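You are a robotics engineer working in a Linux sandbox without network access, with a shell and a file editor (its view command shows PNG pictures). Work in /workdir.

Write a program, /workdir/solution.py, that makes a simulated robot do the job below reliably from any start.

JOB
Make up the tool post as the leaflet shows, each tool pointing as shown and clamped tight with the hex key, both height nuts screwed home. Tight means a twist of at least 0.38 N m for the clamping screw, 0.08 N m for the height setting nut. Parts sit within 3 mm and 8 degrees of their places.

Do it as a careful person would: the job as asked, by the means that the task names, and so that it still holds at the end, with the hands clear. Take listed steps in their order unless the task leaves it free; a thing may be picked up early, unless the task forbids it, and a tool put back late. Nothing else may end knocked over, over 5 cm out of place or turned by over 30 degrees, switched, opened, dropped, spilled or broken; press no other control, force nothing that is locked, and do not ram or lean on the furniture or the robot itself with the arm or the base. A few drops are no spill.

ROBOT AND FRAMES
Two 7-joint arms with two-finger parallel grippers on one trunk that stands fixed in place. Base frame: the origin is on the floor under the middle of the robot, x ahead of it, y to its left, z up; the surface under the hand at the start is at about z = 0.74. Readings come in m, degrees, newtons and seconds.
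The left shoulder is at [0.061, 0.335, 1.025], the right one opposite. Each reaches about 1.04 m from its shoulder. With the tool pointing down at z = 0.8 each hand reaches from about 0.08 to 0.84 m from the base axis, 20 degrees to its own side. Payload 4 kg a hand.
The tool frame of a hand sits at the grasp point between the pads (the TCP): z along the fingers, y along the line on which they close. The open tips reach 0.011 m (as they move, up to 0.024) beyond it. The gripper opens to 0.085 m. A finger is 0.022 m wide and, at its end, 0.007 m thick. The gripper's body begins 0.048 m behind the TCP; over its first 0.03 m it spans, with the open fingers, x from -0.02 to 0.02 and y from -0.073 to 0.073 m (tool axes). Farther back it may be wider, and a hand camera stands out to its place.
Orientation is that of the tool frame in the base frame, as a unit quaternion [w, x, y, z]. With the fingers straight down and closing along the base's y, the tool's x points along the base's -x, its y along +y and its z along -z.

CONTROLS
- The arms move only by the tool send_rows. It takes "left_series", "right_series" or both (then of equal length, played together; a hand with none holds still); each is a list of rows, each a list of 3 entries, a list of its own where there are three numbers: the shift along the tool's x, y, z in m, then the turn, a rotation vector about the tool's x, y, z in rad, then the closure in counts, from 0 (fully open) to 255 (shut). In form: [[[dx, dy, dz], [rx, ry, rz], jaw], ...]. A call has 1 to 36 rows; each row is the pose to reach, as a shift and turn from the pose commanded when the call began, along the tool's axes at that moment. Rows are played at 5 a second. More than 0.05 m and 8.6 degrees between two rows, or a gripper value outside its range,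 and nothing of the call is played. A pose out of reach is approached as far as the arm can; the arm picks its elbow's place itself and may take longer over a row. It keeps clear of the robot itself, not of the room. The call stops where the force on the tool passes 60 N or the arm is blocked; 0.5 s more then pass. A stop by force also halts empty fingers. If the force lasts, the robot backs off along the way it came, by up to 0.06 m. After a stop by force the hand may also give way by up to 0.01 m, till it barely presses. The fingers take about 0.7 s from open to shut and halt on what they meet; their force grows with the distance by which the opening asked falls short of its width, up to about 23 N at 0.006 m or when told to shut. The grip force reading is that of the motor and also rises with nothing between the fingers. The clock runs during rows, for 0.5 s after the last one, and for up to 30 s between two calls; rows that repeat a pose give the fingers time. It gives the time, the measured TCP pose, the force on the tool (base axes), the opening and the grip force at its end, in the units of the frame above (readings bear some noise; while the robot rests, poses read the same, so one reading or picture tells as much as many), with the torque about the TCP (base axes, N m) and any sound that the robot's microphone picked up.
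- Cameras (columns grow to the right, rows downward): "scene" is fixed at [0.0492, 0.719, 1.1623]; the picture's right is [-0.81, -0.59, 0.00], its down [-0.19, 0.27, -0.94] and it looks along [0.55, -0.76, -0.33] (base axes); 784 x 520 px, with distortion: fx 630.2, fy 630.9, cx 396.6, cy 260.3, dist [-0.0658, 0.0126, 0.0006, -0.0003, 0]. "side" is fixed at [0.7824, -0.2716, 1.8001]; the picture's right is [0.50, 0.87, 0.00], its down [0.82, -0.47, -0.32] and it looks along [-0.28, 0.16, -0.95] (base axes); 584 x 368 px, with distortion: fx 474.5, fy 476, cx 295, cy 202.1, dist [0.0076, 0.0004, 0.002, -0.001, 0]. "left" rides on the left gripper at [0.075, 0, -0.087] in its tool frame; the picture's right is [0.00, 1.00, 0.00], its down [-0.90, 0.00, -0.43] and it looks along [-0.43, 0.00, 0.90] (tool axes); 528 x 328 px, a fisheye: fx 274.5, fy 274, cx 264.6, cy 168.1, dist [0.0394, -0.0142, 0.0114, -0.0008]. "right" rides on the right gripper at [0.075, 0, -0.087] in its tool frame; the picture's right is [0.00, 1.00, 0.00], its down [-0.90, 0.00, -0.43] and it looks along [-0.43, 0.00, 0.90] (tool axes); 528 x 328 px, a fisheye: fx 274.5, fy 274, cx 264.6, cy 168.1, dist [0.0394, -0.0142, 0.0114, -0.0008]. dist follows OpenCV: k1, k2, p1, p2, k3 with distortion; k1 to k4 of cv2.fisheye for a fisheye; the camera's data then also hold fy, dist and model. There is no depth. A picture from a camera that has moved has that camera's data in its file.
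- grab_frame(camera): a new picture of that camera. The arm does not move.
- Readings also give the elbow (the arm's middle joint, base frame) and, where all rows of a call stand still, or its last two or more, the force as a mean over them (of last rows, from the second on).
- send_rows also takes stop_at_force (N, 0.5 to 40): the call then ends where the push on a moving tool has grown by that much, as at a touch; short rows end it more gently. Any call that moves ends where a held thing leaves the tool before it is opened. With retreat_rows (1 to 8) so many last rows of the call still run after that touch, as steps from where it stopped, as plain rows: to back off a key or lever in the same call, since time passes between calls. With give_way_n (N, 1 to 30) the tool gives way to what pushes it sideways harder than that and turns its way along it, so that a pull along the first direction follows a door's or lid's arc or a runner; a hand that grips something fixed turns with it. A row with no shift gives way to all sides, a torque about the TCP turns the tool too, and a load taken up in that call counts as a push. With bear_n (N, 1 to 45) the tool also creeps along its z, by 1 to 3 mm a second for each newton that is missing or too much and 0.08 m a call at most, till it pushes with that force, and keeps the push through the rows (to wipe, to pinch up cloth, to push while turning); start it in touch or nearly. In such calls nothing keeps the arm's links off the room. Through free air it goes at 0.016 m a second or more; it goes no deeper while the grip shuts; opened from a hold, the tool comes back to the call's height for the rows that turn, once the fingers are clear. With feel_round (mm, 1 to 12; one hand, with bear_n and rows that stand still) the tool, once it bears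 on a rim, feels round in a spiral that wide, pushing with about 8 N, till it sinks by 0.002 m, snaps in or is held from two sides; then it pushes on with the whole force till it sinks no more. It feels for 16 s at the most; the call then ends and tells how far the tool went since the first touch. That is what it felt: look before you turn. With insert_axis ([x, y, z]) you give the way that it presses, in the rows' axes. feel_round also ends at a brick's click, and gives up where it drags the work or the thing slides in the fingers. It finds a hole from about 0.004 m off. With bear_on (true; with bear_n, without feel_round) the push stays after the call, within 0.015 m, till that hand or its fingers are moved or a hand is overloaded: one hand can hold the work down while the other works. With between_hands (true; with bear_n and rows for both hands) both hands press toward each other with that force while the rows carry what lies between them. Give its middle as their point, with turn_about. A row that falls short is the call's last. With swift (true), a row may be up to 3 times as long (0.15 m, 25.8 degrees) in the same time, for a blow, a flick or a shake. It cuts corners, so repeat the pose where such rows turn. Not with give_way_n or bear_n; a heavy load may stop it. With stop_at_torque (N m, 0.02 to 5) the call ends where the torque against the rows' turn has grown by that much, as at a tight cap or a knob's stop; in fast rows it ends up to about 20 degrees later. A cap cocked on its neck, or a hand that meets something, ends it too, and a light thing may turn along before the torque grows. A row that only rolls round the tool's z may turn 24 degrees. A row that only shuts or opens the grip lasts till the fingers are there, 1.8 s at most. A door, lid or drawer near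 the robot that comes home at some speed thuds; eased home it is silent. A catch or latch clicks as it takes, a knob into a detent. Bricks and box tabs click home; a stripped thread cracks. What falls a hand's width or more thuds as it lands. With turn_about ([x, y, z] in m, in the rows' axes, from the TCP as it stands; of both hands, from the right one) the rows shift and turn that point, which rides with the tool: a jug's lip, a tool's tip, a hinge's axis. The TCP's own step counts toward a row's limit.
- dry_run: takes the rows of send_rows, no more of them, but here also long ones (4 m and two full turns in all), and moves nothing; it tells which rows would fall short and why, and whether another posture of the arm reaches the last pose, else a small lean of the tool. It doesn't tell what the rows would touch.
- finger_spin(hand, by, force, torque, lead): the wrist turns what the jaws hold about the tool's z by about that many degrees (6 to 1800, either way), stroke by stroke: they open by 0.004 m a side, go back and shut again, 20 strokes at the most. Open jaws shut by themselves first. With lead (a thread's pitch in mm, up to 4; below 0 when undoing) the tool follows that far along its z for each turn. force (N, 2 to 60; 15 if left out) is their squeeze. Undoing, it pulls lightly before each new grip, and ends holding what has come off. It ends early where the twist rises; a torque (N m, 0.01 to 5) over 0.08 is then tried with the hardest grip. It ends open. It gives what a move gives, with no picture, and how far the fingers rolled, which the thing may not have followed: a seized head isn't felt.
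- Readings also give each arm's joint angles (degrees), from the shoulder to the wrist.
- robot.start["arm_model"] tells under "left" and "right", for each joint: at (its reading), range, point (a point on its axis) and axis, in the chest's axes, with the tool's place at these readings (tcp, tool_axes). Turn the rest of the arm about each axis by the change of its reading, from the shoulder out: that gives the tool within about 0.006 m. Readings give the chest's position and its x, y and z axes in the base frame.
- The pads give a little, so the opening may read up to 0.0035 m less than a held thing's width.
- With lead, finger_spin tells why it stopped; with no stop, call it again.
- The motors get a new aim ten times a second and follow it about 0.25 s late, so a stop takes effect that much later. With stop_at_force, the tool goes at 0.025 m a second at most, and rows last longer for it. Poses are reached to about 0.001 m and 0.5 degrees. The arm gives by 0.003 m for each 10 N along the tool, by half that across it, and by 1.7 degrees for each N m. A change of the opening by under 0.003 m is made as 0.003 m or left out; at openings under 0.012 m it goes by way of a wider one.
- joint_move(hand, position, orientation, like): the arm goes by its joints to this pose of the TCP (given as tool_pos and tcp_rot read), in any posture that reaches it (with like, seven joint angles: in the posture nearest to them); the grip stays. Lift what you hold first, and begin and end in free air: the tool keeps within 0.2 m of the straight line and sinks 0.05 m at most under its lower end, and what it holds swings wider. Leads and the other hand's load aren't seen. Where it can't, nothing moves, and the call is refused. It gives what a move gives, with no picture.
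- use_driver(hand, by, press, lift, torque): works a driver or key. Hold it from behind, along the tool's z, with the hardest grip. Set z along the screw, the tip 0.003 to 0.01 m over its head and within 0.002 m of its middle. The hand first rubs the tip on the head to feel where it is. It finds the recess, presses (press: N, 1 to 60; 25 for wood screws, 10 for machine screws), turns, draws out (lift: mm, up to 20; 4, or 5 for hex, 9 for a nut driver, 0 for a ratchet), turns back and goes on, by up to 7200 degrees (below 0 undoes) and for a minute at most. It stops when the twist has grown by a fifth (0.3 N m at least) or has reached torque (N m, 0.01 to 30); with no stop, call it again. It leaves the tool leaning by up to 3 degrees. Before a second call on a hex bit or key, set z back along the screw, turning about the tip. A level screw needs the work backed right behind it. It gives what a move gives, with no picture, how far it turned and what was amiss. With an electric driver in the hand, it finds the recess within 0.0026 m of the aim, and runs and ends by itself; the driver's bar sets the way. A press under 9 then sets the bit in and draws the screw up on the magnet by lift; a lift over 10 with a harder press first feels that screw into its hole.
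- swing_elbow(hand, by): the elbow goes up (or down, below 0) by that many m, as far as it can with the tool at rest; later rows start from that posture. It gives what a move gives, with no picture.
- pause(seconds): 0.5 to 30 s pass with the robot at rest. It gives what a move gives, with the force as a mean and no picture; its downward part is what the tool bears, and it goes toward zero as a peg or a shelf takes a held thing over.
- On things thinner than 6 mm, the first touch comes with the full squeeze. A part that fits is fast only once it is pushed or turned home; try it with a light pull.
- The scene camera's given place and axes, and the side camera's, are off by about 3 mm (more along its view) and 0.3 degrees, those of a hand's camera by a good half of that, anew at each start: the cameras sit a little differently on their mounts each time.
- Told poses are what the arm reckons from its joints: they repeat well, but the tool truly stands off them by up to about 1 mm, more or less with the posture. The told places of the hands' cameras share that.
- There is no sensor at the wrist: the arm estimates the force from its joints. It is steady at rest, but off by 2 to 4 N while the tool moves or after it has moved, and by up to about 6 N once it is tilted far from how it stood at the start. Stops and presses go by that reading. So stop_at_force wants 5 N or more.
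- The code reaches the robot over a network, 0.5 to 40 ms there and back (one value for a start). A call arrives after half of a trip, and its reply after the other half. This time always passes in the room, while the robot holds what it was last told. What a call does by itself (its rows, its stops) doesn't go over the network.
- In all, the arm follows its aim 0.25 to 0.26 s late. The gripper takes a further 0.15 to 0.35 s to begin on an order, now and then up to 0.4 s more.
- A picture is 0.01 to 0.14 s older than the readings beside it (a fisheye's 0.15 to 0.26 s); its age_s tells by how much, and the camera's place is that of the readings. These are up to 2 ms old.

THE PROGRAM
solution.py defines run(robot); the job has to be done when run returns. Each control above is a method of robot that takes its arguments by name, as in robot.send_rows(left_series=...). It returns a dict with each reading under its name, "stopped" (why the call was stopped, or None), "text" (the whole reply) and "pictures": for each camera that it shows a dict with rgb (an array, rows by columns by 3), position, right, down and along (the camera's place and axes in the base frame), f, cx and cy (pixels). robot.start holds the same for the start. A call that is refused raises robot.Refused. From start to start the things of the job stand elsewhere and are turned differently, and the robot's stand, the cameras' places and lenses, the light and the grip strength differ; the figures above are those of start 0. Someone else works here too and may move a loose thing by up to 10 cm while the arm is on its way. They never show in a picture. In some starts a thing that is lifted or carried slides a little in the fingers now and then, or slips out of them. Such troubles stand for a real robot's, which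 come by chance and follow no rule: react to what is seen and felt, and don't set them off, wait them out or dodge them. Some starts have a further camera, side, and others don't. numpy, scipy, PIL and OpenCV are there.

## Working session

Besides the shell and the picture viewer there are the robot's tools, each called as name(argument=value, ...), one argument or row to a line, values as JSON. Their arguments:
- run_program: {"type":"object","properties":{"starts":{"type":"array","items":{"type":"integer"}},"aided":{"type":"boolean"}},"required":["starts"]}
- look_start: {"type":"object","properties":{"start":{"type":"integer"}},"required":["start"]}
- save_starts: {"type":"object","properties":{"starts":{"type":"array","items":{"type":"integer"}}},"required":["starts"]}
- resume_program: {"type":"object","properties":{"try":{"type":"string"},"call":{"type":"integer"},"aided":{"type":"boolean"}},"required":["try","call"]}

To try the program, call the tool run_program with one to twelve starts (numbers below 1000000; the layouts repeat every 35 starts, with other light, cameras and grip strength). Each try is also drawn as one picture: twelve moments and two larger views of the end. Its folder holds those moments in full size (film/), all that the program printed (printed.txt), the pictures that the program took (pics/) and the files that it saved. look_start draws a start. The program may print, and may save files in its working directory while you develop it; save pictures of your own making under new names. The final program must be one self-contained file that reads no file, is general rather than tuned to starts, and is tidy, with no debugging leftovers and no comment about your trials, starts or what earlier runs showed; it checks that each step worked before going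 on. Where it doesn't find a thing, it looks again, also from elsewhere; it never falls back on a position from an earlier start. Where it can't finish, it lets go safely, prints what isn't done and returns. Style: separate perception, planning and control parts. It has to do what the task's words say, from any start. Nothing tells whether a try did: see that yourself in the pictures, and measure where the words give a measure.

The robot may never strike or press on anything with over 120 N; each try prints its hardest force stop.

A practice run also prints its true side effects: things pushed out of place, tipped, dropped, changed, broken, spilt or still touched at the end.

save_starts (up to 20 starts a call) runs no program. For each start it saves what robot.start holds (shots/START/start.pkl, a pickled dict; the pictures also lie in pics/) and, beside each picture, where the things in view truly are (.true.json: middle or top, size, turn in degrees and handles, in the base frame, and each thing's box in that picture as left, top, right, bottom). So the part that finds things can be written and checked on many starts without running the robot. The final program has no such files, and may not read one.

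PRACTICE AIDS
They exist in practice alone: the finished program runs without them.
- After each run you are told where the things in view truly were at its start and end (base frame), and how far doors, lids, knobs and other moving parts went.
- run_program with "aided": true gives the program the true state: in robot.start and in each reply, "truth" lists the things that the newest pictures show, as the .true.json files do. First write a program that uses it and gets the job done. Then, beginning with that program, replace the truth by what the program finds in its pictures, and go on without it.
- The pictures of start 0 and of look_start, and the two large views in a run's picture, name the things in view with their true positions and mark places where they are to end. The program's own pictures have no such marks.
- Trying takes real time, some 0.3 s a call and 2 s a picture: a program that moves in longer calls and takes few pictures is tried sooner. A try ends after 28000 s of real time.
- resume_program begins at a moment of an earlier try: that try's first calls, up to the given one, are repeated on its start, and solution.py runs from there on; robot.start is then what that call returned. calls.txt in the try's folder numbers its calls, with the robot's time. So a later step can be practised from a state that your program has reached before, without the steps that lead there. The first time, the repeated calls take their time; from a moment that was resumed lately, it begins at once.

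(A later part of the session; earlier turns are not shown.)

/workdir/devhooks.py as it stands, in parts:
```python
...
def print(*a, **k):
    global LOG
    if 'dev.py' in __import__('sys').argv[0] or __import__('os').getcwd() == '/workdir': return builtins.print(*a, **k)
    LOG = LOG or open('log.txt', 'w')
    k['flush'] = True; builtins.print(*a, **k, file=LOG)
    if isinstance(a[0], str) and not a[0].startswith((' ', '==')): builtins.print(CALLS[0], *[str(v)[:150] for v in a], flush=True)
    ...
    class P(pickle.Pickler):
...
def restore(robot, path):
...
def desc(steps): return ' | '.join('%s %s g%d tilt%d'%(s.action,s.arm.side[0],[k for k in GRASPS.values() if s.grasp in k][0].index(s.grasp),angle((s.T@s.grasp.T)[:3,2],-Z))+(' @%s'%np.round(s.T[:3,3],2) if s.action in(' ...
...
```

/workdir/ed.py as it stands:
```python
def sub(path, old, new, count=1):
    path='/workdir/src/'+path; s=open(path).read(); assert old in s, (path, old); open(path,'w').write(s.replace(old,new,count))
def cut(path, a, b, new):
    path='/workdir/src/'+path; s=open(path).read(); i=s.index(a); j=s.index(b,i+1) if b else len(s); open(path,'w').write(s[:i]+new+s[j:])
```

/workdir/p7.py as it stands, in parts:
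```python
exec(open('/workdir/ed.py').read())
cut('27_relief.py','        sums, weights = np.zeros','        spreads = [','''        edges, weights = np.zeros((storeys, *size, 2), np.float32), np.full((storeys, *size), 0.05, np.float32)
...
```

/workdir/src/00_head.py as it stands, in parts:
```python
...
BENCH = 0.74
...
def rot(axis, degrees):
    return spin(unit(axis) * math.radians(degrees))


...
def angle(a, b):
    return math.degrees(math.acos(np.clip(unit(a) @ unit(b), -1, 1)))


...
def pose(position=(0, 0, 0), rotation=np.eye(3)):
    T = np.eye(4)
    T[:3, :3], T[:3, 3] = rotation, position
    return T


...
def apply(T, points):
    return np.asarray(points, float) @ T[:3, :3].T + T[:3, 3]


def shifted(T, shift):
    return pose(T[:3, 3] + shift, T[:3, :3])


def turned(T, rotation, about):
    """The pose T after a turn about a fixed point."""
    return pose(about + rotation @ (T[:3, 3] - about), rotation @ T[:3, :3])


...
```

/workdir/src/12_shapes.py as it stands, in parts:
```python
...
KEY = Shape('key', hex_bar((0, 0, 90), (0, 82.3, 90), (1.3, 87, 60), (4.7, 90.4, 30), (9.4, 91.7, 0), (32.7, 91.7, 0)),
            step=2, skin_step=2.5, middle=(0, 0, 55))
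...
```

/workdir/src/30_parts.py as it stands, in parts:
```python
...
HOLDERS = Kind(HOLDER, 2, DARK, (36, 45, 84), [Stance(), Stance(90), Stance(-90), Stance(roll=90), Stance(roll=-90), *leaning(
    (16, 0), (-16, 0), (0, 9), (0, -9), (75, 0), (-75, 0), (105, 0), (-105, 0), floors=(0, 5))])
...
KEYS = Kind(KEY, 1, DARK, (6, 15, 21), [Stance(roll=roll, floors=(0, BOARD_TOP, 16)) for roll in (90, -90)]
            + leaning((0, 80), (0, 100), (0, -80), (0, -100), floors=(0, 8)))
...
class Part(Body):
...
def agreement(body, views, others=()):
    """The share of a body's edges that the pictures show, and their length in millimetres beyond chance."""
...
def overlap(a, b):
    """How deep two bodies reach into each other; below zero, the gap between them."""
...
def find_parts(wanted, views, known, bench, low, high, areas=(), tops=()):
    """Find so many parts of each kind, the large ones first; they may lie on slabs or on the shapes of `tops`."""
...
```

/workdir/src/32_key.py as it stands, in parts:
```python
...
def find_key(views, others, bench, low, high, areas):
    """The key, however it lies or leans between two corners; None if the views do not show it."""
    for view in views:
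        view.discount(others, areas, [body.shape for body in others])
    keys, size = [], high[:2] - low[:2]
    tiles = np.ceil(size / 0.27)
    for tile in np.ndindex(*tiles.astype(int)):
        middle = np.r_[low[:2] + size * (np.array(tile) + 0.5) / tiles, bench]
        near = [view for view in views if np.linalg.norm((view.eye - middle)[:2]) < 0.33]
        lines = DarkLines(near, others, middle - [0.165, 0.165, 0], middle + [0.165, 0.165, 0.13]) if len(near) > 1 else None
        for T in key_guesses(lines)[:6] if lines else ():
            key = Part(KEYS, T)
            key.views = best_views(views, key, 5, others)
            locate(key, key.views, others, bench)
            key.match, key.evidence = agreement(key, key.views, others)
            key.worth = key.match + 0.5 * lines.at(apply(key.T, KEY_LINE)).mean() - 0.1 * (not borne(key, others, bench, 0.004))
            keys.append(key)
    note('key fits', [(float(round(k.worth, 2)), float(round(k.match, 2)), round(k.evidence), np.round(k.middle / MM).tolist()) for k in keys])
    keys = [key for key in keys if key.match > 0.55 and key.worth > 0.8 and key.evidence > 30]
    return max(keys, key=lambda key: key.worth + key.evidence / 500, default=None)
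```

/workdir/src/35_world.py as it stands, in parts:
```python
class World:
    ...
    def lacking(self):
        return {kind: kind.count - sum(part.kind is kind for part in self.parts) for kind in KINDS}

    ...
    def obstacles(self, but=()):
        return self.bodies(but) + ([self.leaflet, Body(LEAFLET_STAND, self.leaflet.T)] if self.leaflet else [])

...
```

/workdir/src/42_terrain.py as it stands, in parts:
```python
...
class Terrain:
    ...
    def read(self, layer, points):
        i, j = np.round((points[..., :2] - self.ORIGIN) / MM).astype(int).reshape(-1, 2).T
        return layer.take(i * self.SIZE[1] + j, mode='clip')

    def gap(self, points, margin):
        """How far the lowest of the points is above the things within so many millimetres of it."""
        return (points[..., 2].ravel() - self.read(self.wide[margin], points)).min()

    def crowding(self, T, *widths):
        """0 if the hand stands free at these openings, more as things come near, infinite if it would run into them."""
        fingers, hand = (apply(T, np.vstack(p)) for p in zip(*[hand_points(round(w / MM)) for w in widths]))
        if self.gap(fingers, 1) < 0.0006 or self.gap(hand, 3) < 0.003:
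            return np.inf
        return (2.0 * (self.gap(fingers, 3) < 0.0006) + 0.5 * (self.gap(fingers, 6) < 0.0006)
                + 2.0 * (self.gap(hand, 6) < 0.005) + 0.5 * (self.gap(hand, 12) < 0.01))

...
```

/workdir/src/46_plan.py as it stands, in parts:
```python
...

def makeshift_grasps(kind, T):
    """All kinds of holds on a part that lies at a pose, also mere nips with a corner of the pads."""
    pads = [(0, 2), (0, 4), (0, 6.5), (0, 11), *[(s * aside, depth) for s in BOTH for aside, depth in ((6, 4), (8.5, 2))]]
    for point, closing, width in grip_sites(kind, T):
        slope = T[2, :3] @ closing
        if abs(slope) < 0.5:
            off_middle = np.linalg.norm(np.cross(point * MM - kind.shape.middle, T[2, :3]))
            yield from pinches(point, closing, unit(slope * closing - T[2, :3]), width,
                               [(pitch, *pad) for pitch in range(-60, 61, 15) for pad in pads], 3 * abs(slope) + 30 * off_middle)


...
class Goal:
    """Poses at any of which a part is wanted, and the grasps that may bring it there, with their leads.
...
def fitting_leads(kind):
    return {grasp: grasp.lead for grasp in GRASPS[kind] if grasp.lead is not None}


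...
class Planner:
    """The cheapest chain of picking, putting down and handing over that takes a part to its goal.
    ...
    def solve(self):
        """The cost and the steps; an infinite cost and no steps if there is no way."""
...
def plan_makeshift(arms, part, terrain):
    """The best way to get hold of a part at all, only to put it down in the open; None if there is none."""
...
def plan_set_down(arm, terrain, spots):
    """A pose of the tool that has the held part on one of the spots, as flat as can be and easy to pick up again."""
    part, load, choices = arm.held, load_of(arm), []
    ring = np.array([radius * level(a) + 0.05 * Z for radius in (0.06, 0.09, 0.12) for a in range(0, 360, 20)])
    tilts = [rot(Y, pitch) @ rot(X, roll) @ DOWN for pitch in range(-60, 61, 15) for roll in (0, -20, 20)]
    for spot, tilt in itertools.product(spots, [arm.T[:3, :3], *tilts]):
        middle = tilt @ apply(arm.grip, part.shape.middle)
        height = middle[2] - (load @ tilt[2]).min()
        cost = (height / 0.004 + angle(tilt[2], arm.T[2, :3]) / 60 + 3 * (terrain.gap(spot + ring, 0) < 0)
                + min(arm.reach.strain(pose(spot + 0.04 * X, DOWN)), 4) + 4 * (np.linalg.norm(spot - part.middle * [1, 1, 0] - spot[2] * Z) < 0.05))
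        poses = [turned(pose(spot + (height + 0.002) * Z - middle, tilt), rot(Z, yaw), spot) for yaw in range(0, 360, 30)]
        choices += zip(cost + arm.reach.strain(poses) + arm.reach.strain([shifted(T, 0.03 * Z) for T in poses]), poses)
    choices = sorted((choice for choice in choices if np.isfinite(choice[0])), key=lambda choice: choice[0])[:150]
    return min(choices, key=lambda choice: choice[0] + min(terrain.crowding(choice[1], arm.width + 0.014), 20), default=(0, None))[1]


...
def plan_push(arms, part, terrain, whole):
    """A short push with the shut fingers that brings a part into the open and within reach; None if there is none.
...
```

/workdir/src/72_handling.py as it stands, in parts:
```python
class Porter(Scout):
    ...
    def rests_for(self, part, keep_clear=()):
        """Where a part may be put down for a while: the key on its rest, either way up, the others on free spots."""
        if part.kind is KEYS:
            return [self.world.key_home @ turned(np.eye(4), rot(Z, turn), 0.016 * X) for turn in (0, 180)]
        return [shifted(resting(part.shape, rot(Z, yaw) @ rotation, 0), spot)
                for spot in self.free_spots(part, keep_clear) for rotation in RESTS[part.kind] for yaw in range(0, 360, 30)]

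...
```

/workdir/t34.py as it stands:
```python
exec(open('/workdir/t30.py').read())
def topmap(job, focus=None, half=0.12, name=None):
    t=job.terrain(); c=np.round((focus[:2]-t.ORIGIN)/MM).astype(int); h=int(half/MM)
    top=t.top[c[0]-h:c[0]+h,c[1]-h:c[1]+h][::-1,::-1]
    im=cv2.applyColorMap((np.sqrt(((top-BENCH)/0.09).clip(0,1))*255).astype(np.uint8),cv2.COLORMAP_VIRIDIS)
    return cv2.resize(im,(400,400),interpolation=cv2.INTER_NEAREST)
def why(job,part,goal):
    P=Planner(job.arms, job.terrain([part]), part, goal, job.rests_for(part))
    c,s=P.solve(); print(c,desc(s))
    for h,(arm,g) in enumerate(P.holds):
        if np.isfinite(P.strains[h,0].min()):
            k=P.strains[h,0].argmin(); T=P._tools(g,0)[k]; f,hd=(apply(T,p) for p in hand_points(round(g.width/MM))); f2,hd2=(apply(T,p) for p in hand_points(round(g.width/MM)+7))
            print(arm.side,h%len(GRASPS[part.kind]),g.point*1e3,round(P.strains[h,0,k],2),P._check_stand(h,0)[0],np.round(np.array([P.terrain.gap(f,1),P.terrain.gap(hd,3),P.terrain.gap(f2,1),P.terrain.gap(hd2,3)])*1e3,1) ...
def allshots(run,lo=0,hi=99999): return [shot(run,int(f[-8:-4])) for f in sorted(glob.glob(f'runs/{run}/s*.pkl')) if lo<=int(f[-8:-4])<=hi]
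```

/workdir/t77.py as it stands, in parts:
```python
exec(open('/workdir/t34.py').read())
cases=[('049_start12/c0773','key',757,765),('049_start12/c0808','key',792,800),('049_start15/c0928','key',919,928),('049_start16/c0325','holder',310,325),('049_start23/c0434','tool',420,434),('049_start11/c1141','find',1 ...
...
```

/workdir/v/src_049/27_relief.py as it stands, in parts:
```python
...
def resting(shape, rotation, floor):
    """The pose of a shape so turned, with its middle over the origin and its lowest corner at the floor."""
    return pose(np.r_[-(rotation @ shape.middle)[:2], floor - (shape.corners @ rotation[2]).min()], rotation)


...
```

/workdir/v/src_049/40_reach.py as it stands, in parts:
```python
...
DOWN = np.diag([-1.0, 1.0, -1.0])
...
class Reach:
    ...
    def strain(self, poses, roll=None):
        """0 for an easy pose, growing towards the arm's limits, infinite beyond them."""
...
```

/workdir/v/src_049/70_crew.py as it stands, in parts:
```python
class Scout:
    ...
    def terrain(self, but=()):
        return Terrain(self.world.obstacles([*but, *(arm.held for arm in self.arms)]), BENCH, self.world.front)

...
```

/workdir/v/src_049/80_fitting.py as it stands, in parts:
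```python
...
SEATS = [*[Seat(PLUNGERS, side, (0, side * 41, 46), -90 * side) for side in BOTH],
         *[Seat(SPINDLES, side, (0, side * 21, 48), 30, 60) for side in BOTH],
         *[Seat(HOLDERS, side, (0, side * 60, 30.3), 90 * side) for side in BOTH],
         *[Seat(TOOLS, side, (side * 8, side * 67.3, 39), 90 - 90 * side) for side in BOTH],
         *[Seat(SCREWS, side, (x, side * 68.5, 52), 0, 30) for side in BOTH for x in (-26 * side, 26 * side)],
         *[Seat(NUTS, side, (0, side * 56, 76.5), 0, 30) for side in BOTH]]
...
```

View /workdir/v/a.png

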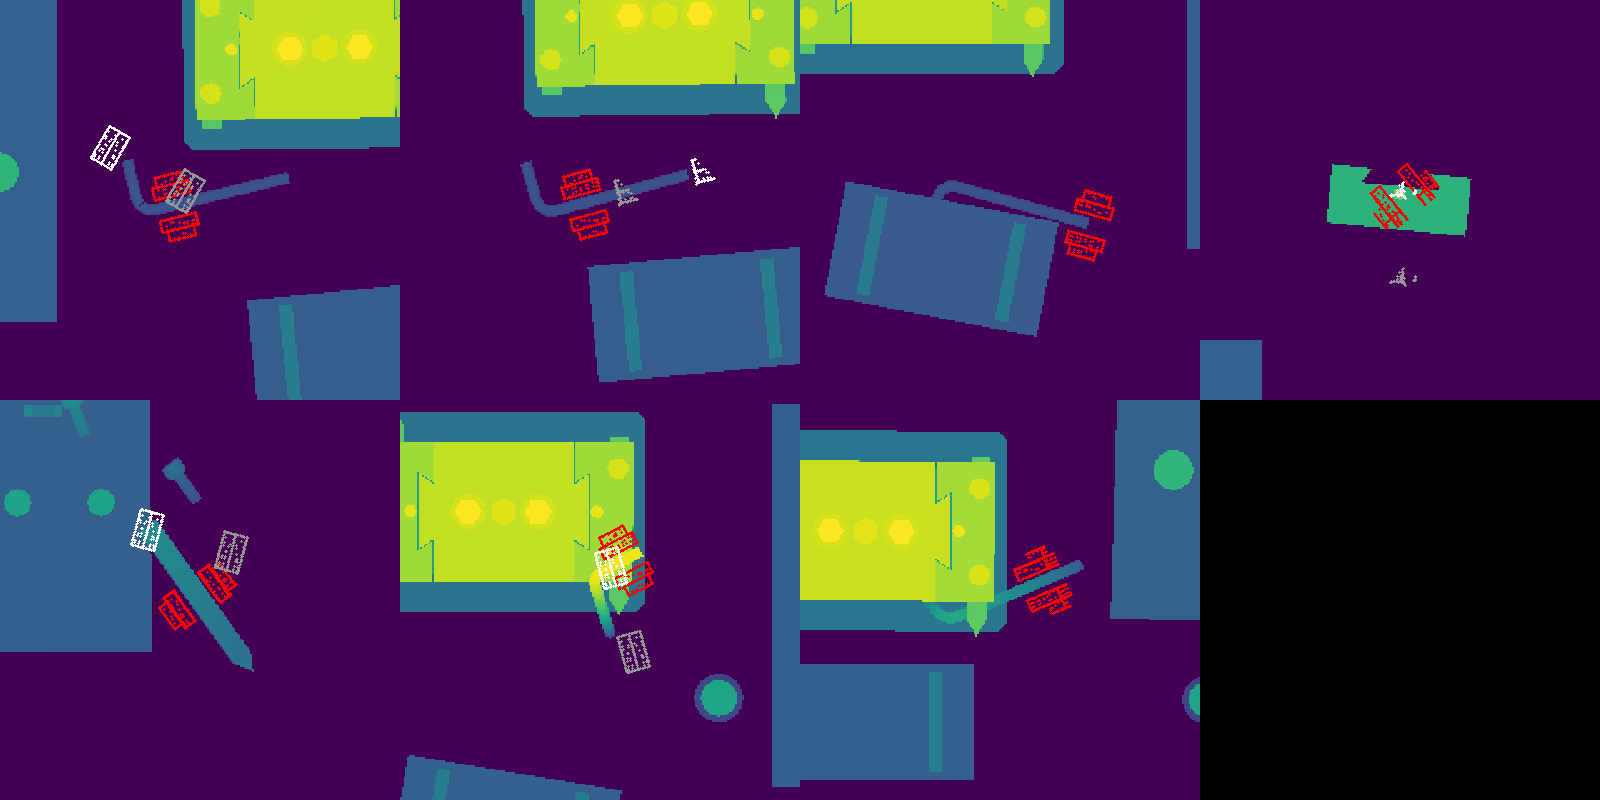

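```bash
cd /workdir && cat > v/e.py <<'EOF'
exec(open('/workdir/ed.py').read())
sub('32_key.py', "key.match, key.evidence = agreement(key, key.views, others)", "key.evidence = agreement(key, key.views, others)[1]")
cut('46_plan.py', "    for spot, tilt in itertools.product(spots,", "    choices = sorted((choice", """    for spot in spots:
        hemmed, brink = terrain.gap(spot + ring, 0) < 0, spot[0] < terrain.front + 0.08
        again = np.linalg.norm((spot - part.middle)[:2]) < 0.05
        drawbacks = 3 * hemmed + 3 * brink + 2 * again + min(arm.reach.strain(pose(spot + 0.04 * X, DOWN)), 4)
        for tilt in (arm.T[:3, :3], *tilts):
            middle = tilt @ apply(arm.grip, part.shape.middle)
            height = middle[2] - (load @ tilt[2]).min()
            poses = [turned(pose(spot + (height + 0.002) * Z - middle, tilt), rot(Z, yaw), spot) for yaw in range(0, 360, 30)]
            strains = arm.reach.strain(poses) + arm.reach.strain([shifted(T, 0.03 * Z) for T in poses])
            choices += zip(drawbacks + height / 0.004 + angle(tilt[2], arm.T[2, :3]) / 60 + strains, poses)
""")
sub('46_plan.py', "    return min(choices, key=lambda choice: choice[0] + min(terrain.crowding(choice[1], arm.width + 0.014), 20), default=(0, None))[1]", """    costs = [cost + min(terrain.crowding(T, arm.width + 0.014), 20) for cost, T in choices]
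    return choices[np.argmin(costs)][1] if choices else None""")
EOF
python3 v/e.py && ./f.sh && cat > t78.py <<'EOF'
exec(open('/workdir/t34.py').read())
job=restore(None,'049_start14/c0357'); w=job.world; views=allshots('049_start14',357,376)
part=min((p for p in w.parts if p.kind is HOLDERS and not p.seat), key=lambda p: np.linalg.norm(p.middle-views[-1].eye)); w.parts.remove(part)
t=time.process_time(); f=w.find_parts(w.lacking(),views,part.middle-0.13,part.middle+0.13); print(len(views),[(p.kind.name,p.middle*1e3,p.match,p.T[2,:3]) for p in f],time.process_time()-t)
p=f[0]; w.parts.append(p)
seat=[s for s in SEATS if s.kind is HOLDERS][0]
goal=Goal([w.block.T@T for T in seat.poses],fitting_leads(HOLDERS),0.047*Z)
c,s=Planner(job.arms, job.terrain([p]), p, goal, job.rests_for(p)).solve(); print(c,desc(s))
EOF
python3 t78.py; cat > t79.py <<'EOF'
exec(open('/workdir/t34.py').read())
job=restore(None,sys.argv[1]); w=job.world; job.key_used=True
w.parts=[p for p in w.parts if p.kind is not KEYS]
rng=np.random.default_rng(int(sys.argv[2])); B=w.block.T[:3,3]; res=collections.Counter(); ims=[]
t0=job.terrain()
for n in range(int(sys.argv[3])):
    while True:
        spot=np.r_[B[:2]+rng.uniform([-0.25,-0.2],[0.17,0.2]),BENCH]
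        T=shifted(resting(KEY,rot(Z,rng.uniform(0,360))@rot(X,rng.choice([90,-90])),0),spot); key=Part(KEYS,T); P=apply(T,KEY.skin)
        if P[:,0].min()>w.front and max(overlap(key,o) for o in w.obstacles())<0 and max(overlap(key,o) for o in w.obstacles())>-0.0049: break
    w.parts.append(key)
    s=plan_makeshift(job.arms,key,job.terrain([key])); r='makeshift' if s else 'push' if plan_push(job.arms,key,job.terrain([key]),job.terrain()) else 'none'
    res[r]+=1
    if r!='makeshift': im=topmap(job,key.middle); cv2.putText(im,r,(5,20),0,0.7,(255,255,255),2); ims.append(cv2.resize(im,(300,300)))
    w.parts.remove(key)
print(res)
if ims:
    while len(ims)%6: ims.append(ims[0]*0)
    cv2.imwrite('v/a%s.png'%sys.argv[2],np.vstack([np.hstack(ims[i:i+6]) for i in range(0,len(ims),6)]))
EOF
(timeout 500 python3 t79.py 049_start12/c0773 1 60 & timeout 500 python3 t79.py 049_start22/c0744 2 60; wait)
```

```text
3277 solution.py
6 [('holder', array([501.72, 113.33, 781.51]), np.float64(0.6235424441197279), array([-0., -1., -0.]))] 3.9185879470000002
inf 
Counter({'makeshift': 47, 'push': 13})
Counter({'makeshift': 33, 'push': 27})
```

```bash
cd /workdir && sed -i 's/if s.kind is HOLDERS\]\[0\]/if s.kind is HOLDERS][1]/' t78.py && python3 t78.py; python3 -c "
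import cv2,numpy as np
a,b=cv2.imread('v/a1.png'),cv2.imread('v/a2.png'); cv2.imwrite('v/a.png',cv2.resize(np.vstack([a,b]),None,fx=0.7,fy=0.7,interpolation=cv2.INTER_AREA))"
```

```text
6 [('holder', array([501.72, 113.33, 781.51]), np.float64(0.6235424441197279), array([-0., -1., -0.]))] 4.288324806
7.565368798672048 pick l g40 tilt45 | put l g40 tilt45 @[ 0.5  -0.14  0.74] | pick l g2 tilt18 | place l g2 tilt18
```

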